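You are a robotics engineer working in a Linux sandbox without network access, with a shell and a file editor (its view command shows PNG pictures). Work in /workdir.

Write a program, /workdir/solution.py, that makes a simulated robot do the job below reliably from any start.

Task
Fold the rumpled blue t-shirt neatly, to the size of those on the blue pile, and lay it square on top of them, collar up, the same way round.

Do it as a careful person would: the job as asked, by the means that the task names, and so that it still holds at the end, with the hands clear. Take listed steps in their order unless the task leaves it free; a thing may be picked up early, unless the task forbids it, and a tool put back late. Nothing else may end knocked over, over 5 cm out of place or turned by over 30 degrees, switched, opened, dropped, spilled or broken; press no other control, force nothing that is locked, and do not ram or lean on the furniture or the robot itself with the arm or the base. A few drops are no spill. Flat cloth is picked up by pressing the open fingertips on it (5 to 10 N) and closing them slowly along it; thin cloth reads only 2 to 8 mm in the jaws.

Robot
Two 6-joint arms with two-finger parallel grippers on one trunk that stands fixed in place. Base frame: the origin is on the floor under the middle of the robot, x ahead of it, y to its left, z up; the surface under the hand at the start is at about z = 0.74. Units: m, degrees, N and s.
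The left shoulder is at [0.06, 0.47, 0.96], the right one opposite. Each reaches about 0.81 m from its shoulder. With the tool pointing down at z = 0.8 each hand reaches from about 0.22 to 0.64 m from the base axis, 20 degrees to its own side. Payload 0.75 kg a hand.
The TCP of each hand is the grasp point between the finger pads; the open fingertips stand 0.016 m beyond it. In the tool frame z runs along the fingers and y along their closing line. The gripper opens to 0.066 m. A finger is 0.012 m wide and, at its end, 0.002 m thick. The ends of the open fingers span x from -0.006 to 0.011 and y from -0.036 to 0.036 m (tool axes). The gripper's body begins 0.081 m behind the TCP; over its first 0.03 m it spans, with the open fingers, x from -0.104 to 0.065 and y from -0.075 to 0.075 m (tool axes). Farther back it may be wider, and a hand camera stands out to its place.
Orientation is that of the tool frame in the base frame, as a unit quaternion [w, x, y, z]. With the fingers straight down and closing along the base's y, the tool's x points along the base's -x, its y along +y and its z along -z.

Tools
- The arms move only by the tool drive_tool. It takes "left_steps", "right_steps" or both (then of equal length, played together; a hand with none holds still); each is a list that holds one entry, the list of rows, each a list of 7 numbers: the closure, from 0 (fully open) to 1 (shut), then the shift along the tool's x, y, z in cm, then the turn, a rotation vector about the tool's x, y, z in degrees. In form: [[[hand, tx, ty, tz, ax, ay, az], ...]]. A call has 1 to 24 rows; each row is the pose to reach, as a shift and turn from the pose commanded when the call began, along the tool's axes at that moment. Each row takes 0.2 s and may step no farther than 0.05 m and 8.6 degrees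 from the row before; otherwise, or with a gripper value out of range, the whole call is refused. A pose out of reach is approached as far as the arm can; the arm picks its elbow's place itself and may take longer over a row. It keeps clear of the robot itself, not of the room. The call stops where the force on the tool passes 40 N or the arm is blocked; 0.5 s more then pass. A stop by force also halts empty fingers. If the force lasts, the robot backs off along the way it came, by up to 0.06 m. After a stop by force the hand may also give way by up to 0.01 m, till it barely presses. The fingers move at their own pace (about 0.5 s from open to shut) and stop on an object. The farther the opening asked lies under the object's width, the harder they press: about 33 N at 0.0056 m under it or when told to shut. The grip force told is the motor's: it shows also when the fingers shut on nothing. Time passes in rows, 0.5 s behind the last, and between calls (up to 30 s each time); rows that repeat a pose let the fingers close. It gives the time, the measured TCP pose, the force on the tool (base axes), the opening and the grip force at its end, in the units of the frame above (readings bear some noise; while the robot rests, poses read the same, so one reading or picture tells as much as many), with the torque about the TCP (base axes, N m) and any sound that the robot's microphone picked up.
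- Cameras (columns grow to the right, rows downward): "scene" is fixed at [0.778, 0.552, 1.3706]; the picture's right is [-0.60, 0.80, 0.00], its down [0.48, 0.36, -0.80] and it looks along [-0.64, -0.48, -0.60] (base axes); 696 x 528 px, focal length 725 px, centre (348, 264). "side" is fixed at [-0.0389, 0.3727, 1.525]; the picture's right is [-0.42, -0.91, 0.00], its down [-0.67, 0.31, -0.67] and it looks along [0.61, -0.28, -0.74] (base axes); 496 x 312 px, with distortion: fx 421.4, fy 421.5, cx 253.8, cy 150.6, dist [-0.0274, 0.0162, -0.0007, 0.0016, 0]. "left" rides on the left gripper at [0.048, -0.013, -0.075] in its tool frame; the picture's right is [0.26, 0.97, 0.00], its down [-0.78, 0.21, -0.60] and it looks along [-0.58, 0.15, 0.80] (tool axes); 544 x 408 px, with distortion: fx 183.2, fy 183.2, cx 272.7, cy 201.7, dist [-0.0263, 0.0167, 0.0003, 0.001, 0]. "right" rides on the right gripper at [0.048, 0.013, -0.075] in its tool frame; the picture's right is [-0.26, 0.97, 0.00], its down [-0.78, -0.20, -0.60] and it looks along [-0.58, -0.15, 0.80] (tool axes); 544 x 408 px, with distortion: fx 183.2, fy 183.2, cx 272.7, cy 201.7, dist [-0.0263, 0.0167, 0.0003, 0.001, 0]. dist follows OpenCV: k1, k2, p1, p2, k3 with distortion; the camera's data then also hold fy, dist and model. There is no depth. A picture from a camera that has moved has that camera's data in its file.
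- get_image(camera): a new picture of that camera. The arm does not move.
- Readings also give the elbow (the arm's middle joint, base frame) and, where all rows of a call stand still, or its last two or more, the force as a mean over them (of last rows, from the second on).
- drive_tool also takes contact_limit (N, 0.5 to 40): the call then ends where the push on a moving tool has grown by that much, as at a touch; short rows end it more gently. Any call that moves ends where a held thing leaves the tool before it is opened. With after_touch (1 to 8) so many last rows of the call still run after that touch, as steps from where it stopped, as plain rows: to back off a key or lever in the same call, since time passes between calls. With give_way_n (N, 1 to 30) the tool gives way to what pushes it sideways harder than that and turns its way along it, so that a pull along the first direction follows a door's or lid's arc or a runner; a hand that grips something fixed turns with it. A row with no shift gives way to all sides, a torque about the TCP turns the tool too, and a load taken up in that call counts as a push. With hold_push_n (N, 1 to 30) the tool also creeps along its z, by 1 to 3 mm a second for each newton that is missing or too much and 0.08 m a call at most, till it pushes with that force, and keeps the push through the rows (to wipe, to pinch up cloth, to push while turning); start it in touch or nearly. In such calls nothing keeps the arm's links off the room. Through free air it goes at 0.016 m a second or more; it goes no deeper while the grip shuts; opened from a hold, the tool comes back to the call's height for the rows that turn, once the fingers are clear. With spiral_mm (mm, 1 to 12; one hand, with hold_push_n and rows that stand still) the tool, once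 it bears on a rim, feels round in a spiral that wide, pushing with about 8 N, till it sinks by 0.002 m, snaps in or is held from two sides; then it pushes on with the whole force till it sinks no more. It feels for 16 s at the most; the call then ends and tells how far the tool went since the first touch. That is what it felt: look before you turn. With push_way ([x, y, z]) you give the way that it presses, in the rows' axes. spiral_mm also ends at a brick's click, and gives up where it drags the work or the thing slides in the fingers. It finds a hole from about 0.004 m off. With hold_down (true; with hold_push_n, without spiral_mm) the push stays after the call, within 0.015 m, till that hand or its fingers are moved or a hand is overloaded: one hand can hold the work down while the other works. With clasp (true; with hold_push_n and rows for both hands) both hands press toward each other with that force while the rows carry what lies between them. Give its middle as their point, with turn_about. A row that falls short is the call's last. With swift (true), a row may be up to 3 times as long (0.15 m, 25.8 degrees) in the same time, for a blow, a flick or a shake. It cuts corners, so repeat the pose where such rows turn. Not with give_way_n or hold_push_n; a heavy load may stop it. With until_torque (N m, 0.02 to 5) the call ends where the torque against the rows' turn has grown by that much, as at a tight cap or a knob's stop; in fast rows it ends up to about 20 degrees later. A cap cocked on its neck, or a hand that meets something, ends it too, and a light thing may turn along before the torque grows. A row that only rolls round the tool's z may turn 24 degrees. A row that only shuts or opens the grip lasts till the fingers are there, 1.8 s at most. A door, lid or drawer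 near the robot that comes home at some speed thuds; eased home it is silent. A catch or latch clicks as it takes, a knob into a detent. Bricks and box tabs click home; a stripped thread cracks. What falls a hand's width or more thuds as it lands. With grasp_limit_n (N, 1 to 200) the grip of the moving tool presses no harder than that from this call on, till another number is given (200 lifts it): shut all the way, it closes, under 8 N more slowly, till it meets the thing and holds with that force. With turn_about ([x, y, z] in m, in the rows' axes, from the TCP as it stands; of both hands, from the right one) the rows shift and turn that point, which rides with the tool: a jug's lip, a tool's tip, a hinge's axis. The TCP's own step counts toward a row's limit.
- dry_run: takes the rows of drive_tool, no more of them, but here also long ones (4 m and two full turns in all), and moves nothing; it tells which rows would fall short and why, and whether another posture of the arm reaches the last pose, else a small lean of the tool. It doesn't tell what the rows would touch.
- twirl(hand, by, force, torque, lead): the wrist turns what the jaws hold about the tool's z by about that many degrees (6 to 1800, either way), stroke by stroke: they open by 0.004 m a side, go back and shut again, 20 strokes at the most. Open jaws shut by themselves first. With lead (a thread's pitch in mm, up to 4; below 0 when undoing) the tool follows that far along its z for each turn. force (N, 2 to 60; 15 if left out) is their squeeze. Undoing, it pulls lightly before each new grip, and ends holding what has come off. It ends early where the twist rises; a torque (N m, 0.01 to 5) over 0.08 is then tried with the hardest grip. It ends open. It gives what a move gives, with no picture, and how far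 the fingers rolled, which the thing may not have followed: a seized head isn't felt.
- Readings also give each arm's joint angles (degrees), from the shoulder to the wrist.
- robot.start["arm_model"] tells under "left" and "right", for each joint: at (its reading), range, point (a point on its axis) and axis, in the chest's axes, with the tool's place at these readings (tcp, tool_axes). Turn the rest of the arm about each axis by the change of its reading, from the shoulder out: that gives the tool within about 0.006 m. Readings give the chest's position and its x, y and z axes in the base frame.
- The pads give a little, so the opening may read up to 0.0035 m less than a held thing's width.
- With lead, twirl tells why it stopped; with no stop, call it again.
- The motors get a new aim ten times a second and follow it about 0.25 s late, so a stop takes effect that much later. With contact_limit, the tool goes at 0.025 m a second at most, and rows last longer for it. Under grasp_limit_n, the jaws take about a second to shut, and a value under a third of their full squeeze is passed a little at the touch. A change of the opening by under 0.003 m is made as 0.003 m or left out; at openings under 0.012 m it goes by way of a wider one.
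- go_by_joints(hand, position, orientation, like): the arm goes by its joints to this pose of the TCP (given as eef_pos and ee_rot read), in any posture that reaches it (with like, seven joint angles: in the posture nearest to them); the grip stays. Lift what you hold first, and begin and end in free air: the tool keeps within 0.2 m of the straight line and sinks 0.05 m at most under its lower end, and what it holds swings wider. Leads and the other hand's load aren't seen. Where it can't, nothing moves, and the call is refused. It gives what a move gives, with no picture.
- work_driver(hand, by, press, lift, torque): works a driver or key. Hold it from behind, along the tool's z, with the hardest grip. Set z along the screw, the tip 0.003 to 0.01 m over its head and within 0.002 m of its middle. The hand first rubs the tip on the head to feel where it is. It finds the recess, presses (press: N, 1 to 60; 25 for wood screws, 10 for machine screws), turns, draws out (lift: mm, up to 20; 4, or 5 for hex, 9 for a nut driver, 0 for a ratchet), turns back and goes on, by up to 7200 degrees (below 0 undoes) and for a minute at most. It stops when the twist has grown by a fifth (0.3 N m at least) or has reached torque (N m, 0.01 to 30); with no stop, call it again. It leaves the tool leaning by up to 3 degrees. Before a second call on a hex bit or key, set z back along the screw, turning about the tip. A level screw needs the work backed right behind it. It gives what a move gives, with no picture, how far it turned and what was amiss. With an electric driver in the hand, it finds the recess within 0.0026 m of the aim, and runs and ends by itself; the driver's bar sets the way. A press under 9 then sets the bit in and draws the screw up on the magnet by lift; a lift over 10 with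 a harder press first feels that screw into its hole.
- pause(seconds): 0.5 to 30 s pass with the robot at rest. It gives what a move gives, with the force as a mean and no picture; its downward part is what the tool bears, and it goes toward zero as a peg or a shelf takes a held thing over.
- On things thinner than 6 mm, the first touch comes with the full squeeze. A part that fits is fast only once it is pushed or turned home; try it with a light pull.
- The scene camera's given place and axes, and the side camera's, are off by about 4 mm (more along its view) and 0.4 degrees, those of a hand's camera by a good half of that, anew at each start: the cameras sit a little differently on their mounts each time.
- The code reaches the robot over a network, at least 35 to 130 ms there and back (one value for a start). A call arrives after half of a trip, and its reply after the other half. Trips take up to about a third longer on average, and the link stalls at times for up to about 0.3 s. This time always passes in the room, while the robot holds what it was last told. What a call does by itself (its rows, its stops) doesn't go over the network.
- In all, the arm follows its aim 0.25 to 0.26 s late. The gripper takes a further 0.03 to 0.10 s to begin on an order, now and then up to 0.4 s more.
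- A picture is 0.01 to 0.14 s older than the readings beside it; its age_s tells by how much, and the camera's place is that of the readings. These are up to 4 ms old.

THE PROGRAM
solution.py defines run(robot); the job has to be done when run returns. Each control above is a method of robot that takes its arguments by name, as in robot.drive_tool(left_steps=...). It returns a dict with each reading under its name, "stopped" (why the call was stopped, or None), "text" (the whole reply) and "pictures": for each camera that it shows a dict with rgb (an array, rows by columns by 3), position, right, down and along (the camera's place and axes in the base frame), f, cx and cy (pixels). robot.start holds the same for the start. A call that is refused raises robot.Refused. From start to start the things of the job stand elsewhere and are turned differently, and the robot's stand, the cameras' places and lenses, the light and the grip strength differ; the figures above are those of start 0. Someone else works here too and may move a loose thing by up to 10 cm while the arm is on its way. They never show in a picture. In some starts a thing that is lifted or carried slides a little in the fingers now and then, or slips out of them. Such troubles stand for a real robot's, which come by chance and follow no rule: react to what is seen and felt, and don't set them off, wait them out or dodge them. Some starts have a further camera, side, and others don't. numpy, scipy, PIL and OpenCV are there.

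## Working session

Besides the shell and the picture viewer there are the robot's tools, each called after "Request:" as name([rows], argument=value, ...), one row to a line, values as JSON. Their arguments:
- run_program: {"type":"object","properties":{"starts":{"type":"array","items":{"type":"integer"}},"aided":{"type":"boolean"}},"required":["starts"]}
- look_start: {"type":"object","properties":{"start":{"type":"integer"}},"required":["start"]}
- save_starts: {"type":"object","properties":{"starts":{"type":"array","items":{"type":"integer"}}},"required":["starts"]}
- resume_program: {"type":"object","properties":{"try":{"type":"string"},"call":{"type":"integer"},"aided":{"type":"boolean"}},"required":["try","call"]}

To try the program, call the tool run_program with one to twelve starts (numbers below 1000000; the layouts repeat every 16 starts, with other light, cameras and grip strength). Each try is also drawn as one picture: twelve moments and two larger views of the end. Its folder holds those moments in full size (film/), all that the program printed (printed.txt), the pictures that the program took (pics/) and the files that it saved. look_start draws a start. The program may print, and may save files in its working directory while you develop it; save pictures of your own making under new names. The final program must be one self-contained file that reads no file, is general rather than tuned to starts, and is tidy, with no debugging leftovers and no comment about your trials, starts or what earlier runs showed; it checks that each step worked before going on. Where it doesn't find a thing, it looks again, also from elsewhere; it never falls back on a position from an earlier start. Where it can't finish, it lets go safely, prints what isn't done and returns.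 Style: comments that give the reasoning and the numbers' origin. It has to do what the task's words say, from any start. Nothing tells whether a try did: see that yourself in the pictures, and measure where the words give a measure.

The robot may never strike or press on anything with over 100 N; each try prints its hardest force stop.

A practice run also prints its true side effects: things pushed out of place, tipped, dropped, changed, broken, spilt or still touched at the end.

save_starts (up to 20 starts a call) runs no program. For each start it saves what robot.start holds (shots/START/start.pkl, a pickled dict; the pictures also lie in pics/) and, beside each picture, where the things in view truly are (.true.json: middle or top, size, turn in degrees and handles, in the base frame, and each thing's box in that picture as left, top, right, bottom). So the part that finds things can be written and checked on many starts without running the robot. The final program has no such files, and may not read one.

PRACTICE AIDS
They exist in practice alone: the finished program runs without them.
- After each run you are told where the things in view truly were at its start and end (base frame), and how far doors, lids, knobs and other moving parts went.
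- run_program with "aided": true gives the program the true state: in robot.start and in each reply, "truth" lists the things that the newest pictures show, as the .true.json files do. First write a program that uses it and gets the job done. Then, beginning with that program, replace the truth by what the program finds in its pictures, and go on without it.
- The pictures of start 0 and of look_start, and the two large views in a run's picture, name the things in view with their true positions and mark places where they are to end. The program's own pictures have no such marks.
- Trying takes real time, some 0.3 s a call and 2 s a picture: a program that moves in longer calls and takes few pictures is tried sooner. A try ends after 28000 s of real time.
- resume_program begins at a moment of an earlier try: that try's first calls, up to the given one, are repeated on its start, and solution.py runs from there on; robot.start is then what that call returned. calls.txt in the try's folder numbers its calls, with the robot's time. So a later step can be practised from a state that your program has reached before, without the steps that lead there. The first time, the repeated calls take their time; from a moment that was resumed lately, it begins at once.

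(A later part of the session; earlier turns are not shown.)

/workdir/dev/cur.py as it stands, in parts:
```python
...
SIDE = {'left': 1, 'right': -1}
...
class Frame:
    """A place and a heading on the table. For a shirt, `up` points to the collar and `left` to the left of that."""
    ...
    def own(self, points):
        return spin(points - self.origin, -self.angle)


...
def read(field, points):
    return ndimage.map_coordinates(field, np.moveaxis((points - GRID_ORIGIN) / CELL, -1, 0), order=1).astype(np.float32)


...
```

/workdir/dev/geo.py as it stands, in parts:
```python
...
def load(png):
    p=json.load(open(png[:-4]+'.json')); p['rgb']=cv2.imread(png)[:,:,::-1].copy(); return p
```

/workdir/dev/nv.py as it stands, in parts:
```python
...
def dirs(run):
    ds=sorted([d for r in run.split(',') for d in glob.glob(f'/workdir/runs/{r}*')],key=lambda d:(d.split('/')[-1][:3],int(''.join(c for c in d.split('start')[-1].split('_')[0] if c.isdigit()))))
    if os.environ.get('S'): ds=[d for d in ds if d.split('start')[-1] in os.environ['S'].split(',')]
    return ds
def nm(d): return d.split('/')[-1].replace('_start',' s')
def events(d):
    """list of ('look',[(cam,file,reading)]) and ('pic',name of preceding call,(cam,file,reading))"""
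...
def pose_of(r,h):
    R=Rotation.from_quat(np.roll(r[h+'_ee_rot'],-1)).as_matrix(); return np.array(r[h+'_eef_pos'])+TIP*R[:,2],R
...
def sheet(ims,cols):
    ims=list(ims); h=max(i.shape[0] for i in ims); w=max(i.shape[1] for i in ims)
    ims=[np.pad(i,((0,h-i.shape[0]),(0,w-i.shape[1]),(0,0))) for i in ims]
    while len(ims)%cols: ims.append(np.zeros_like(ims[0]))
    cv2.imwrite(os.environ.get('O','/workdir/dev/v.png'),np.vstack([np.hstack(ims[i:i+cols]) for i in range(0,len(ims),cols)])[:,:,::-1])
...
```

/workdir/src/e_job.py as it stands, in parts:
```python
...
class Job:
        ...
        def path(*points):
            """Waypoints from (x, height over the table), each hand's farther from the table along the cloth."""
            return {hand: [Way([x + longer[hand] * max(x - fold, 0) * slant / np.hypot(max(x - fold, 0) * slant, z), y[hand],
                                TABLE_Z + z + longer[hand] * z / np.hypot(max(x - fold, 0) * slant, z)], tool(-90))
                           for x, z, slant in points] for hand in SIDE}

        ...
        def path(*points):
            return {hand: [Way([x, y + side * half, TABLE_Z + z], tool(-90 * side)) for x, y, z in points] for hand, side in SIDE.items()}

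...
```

View /workdir/dev/v.png

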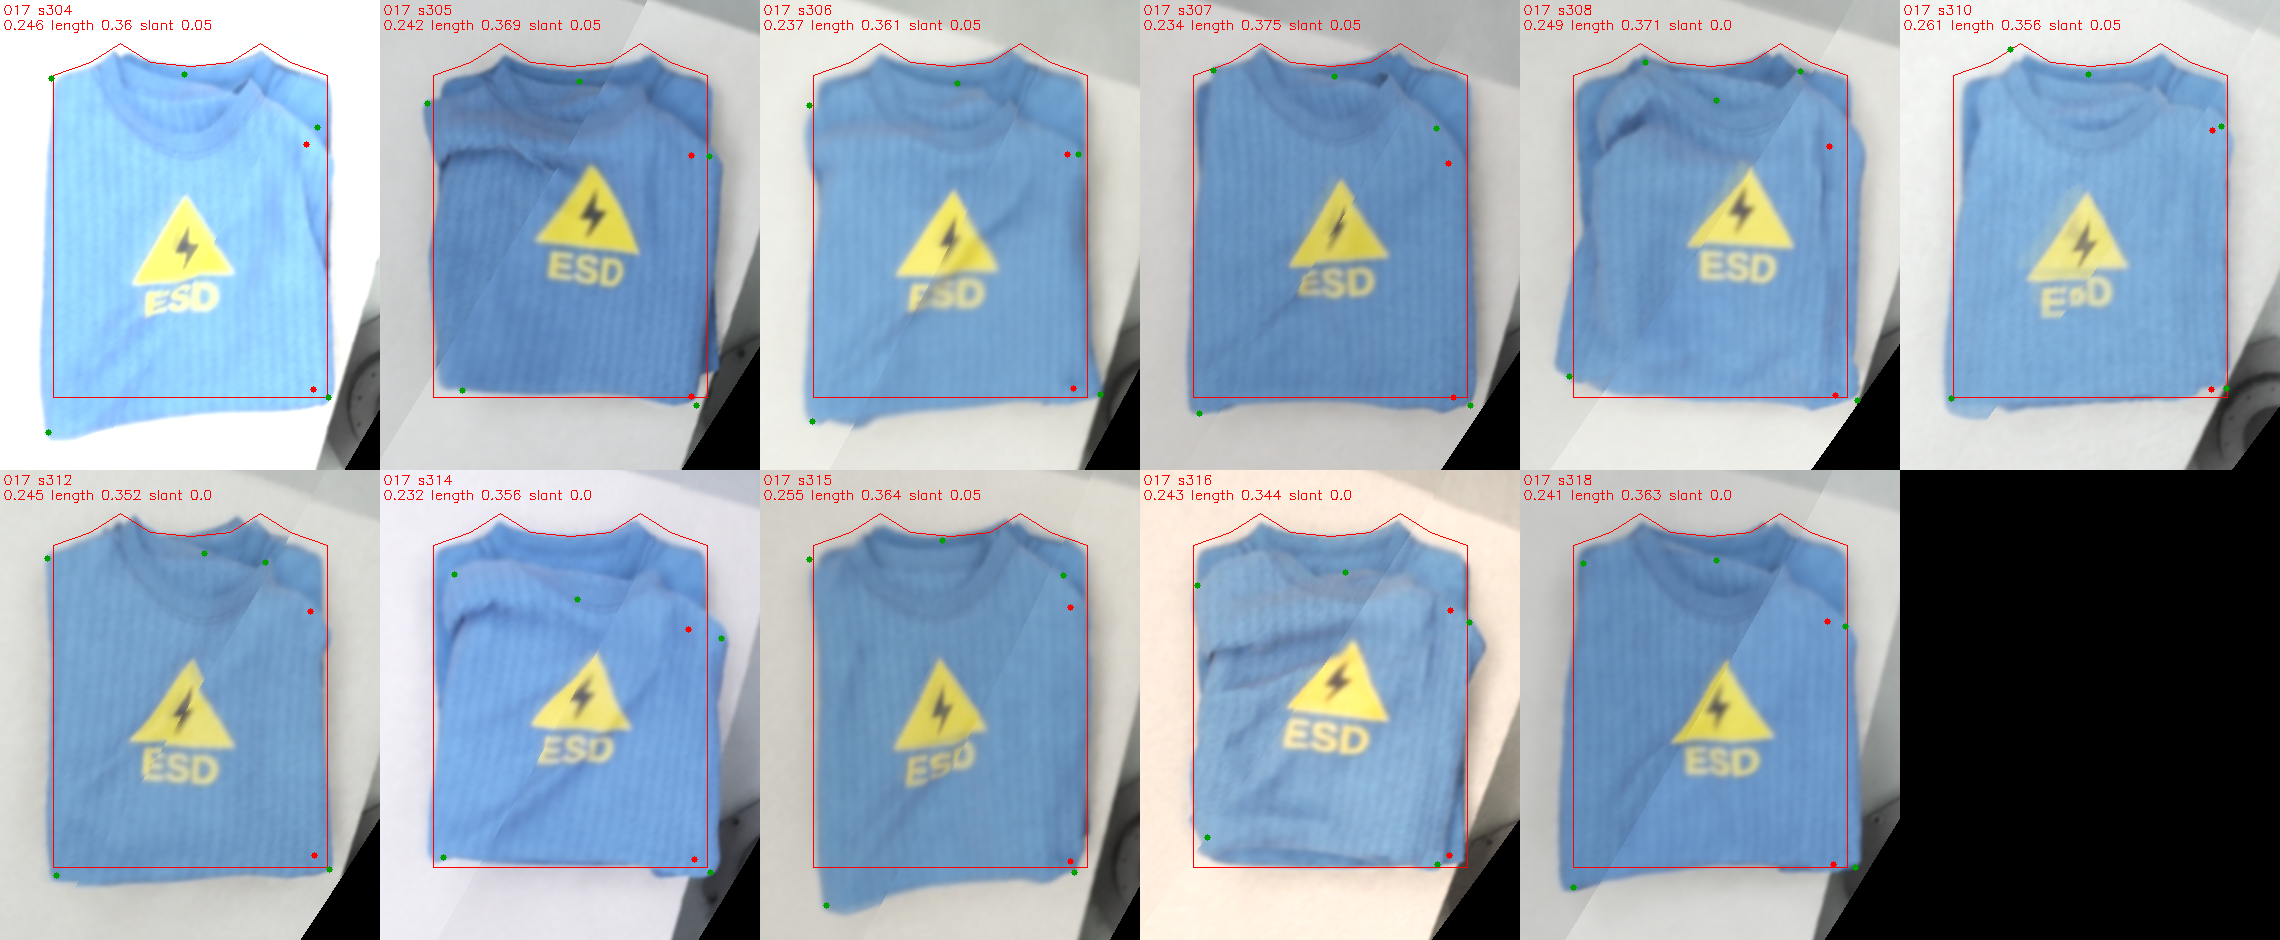

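View /workdir/dev/w.png

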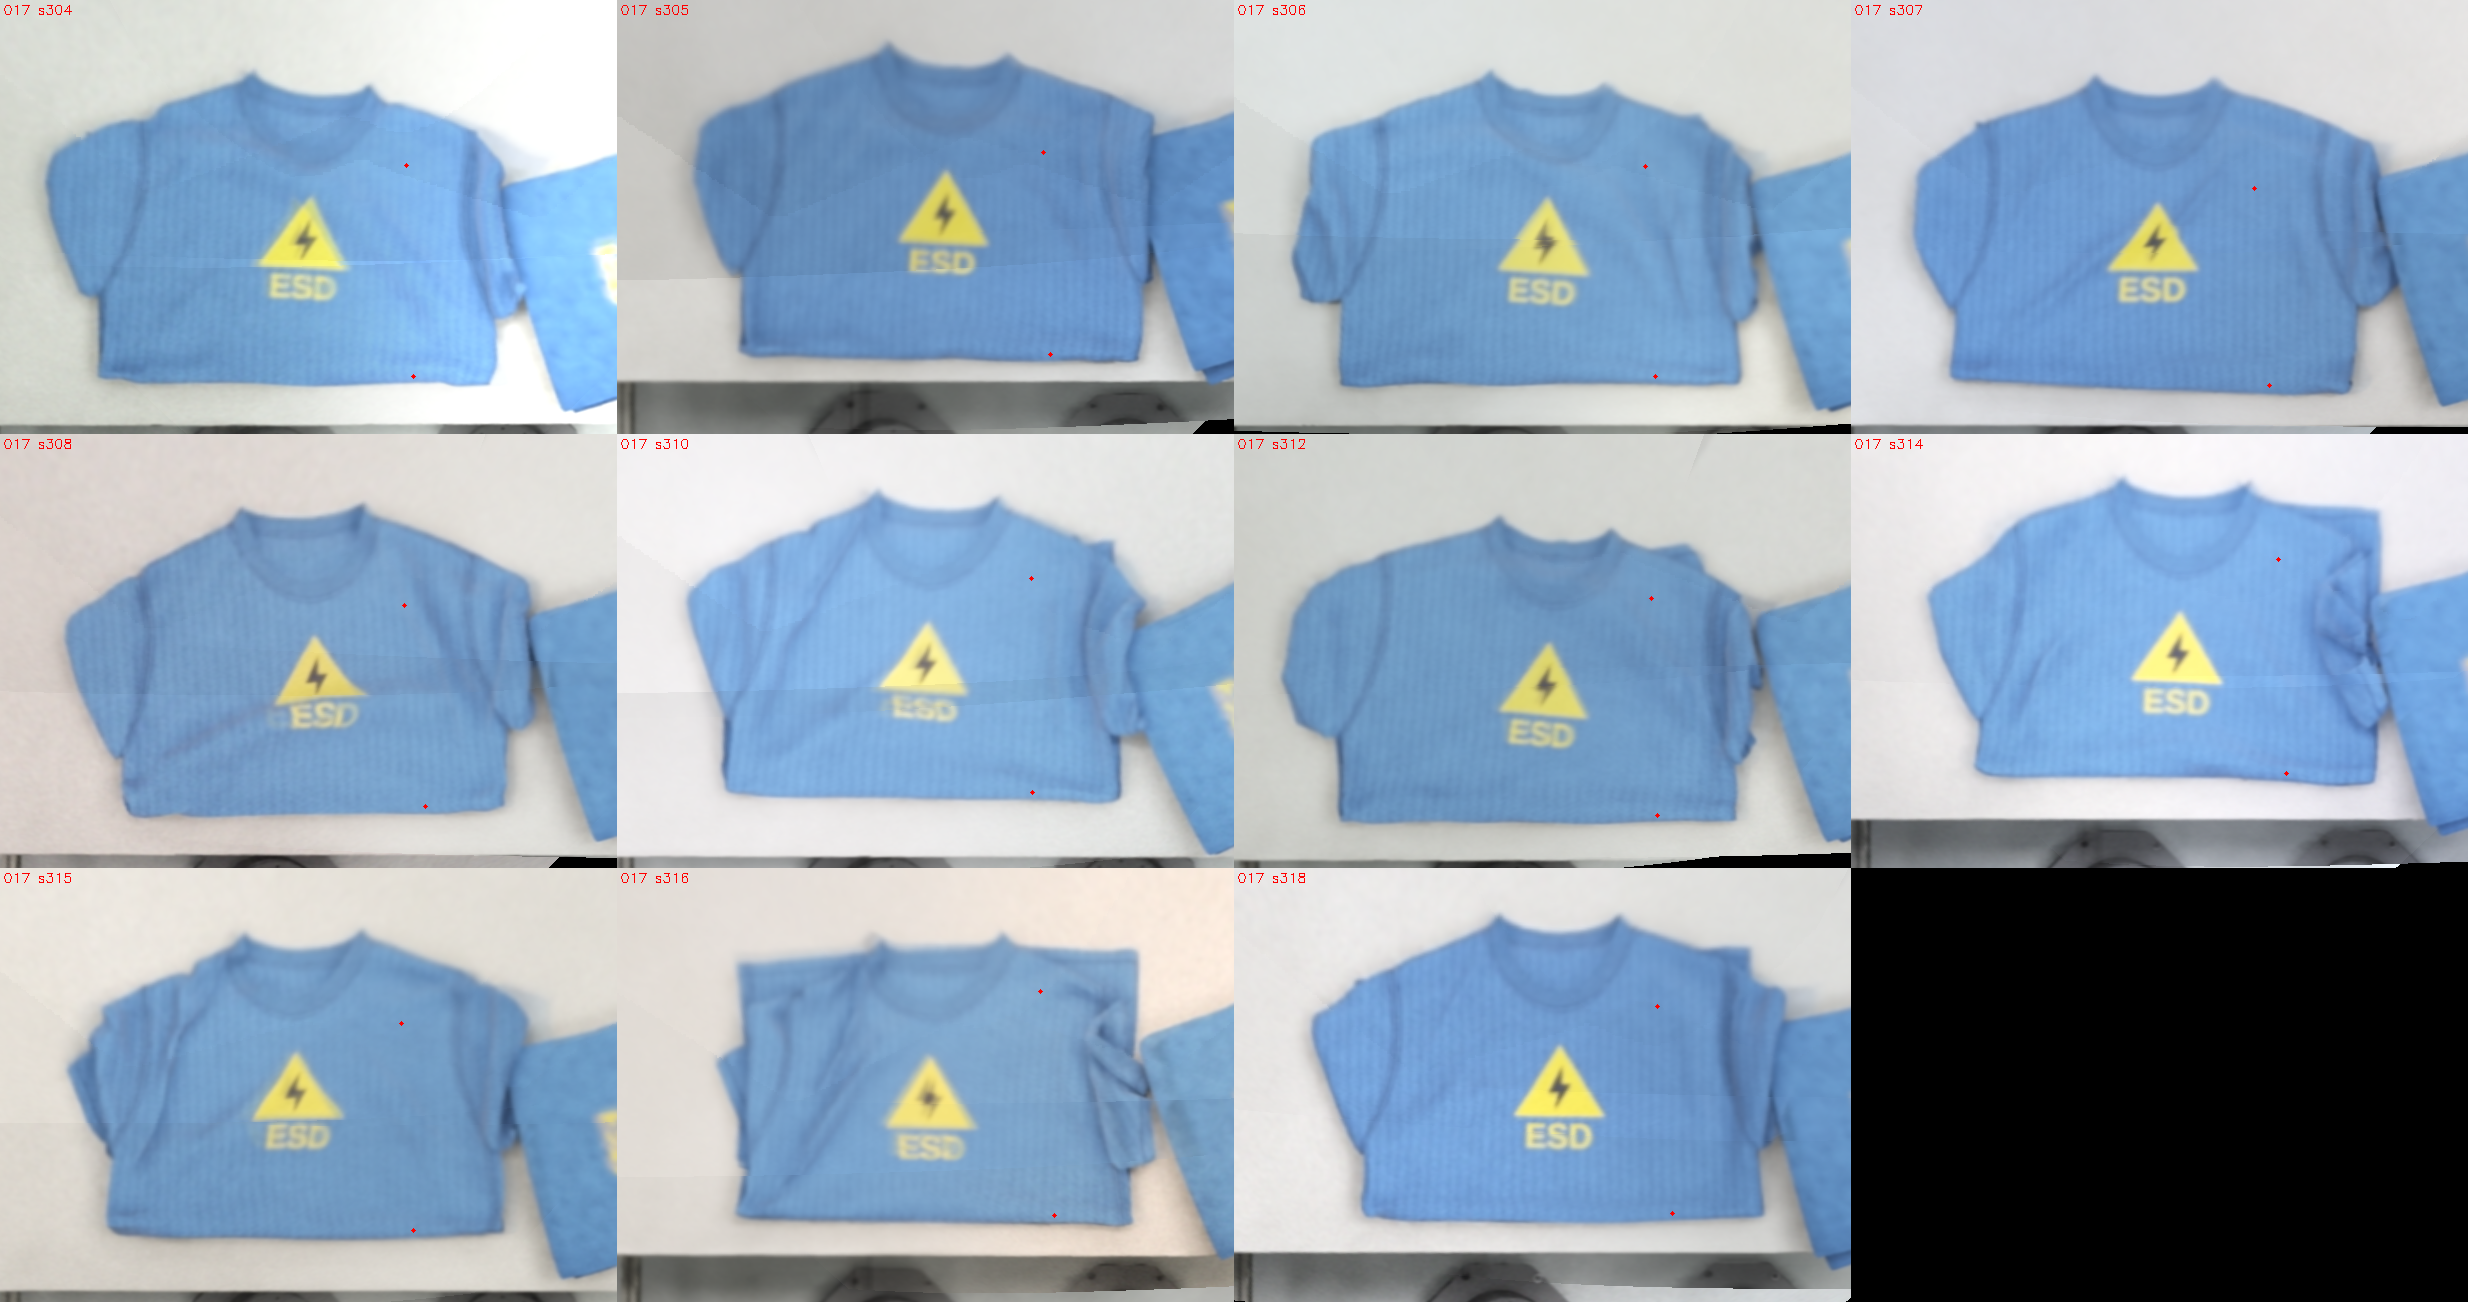

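```bash
cd /workdir; cat > dev/lw.py <<'E'
exec(open('/workdir/dev/nv.py').read())
import re
np.set_printoptions(precision=3,suppress=True,linewidth=250,legacy='1.25')
for d in dirs(sys.argv[1]):
    t=open(d+'/dbg.txt').read(); m=re.search(r'laid on \[ *(\S+) +(\S+) *\] (\S+)\n\[(\d+)',t)
    if not m: continue
    cx,cy,a,n=map(float,m.groups()); f=Frame([cx,cy],a); lg=[e for e in pickle.load(open(d+'/log.pkl','rb')) if e[0]<n and 'left_eef_pos' in e[2] and not e[1].startswith('pic')]
    k=max(i for i,e in enumerate(lg) if e[1]=='look'); lg=lg[k+1:]
    print(nm(d),'R w',*[round(e[2]['right_gripper_width']*1000,1) for e in lg if e[1] in('shut','lay_on_pile')],'| L',*[round(e[2]['left_gripper_width']*1000,1) for e in lg if e[1]=='lay_on_pile'][::5], re.findall(r'pinch right .*shift (.*) agree',t)[-1],re.findall(r'pinch left .*shift (.*) agree',t)[-1])
    if os.environ.get('V'):
        for e in [e for e in lg if e[1]=='lay_on_pile'][-9:]:
            L,R=(np.r_[f.own(pose_of(e[2],h)[0][:2]),pose_of(e[2],h)[0][2]-0.78] for h in SIDE); print('      ',L,R-L)
E
python dev/lw.py 017; grep -h -E "SETB|REFUS|stopped|!!" runs/017*/dbg.txt | cut -c1-140 | head -70
```

```text
017 s304 R w 7.0 7.0 6.8 6.7 6.7 6.5 6.3 6.3 6.3 6.1 6.1 6.1 6.1 6.1 6.1 6.3 6.1 | L 3.4 3.6 3.4 [ 0.01  -0.004] [ 0.008 -0.004]
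017 s305 R w 7.3 7.3 7.0 7.0 7.0 6.6 4.2 4.2 4.2 4.2 4.2 4.2 4.2 4.2 4.2 4.2 | L 1.8 2.1 1.8 [ 0.002 -0.   ] [0.006 0.004]
017 s306 R w 7.1 7.1 6.8 6.8 6.8 6.5 6.2 6.2 6.2 6.2 6.2 6.2 6.2 6.2 6.2 6.2 6.2 | L 4.7 4.0 4.0 [ 0.004 -0.   ] [ 0.012 -0.   ]
017 s307 R w 7.3 7.3 6.6 6.6 6.6 6.3 5.9 5.9 5.9 5.9 5.9 5.9 5.9 5.9 5.9 5.9 5.6 | L 3.3 3.3 3.0 [-0. -0.] [0.006 0.004]
017 s308 R w 6.7 6.7 6.5 6.5 6.5 6.1 4.7 4.7 4.7 4.5 4.5 4.5 4.5 4.5 4.5 4.5 4.3 | L 3.4 3.2 3.1 [-0.    -0.002] [-0.002 -0.002]
017 s310 R w 6.5 6.5 5.9 5.9 5.9 5.5 3.6 3.6 3.6 3.6 3.6 3.6 3.6 3.6 3.6 3.4 | L 2.1 1.9 1.9 [ 0.012 -0.004] [ 0.002 -0.004]
017 s312 R w 6.8 6.8 6.5 6.5 6.5 4.0 3.8 3.8 3.8 3.8 3.8 3.8 3.6 3.6 3.6 3.4 3.4 | L 5.0 4.7 4.5 [ 0.012 -0.006] [ 0.012 -0.002]
017 s314 R w 3.5 4.3 5.1 5.1 5.1 5.1 5.1 5.1 5.1 5.1 5.1 5.1 5.1 5.1 5.1 5.1 5.1 5.1 5.1 | L 5.1 3.2 3.2 [-0.004 -0.002] [ 0.03 -0.01]
017 s315 R w 6.0 6.2 5.8 5.8 5.8 3.6 3.6 3.6 3.6 3.6 3.6 3.6 3.6 3.6 3.6 3.6 | L 3.4 3.4 3.4 [ 0.006 -0.002] [-0.002  0.002]
017 s316 R w 2.2 4.8 7.2 7.2 7.2 7.2 3.8 3.8 3.8 3.6 3.6 3.6 3.6 3.6 3.6 3.6 3.6 3.6 3.6 3.6 | L 1.9 2.2 1.9 [ 0.022 -0.002] [0.03  0.004]
017 s318 R w 7.0 7.0 6.7 7.0 6.7 4.0 4.0 4.0 4.0 4.0 4.0 4.0 4.0 4.0 4.0 3.7 3.7 | L 3.2 3.0 3.0 [ 0.006 -0.   ] [ 0.012 -0.002]
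[34 shut t=45.9 real=1171]  stopped in row 6 (left hand): the held thing left the tool; the comman
SETBACK the pile has not slid to its place
[15 shut t=12.4 real=116]  stopped in row 6 (right hand): the force on the tool passed its limit 
[15 shut t=18.5 real=269]  stopped in row 7 (left hand): the held thing left the tool; the comman
[81 push t=134.0 real=1419]  stopped in row 8 (right hand): the force on the tool passed its limit 
SETBACK stopped in row 8 (right hand): the force on the tool passed its limit at 40 N (the readings are from after the stop); the commanded 
[151 lay_on_pile t=233.8 real=2720]  stopped in row 6 (right hand): the held thing left the tool; the comma
SETBACK the shirt has left the right hand
[208 spread_out t=325.3 real=3505]  stopped in row 11 (left hand): the held thing left the tool; the comma
SETBACK the shirt has left the left hand
```

```bash
cd /workdir; cat > dev/lay.py <<'E'
exec(open('/workdir/dev/nv.py').read())
# pictures in the lay: RUN cam:index,... COLS
ims=[]; want=[(x.split(':')[0],int(x.split(':')[1])) for x in sys.argv[2].split(',')]
for d in dirs(sys.argv[1]):
    if 'laid on' not in open(d+'/dbg.txt').read(): continue
    its=[it for k,g in events(d) if k in('lay_on_pile',) for it in g]
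    for c,i in want:
        l=[it for it in its if it[0]==c]
        if len(l)<=i: continue
        it=l[i]; a=cv2.imread(it[1])[:,:,::-1].copy(); k=float(os.environ.get('W',544))/a.shape[1]; a=cv2.resize(a,None,fx=k,fy=k,interpolation=cv2.INTER_CUBIC if k>1 else cv2.INTER_AREA); cv2.putText(a,nm(d)+' '+os.path.basename(it[1]),(3,14),0,0.5,(255,0,0),1); ims.append(a)
sheet(ims,int(sys.argv[3]))
E
python dev/lay.py 017 left:1 4;  O=dev/w.png python dev/lay.py 017 scene:0 4
```

```text
(no output)
```

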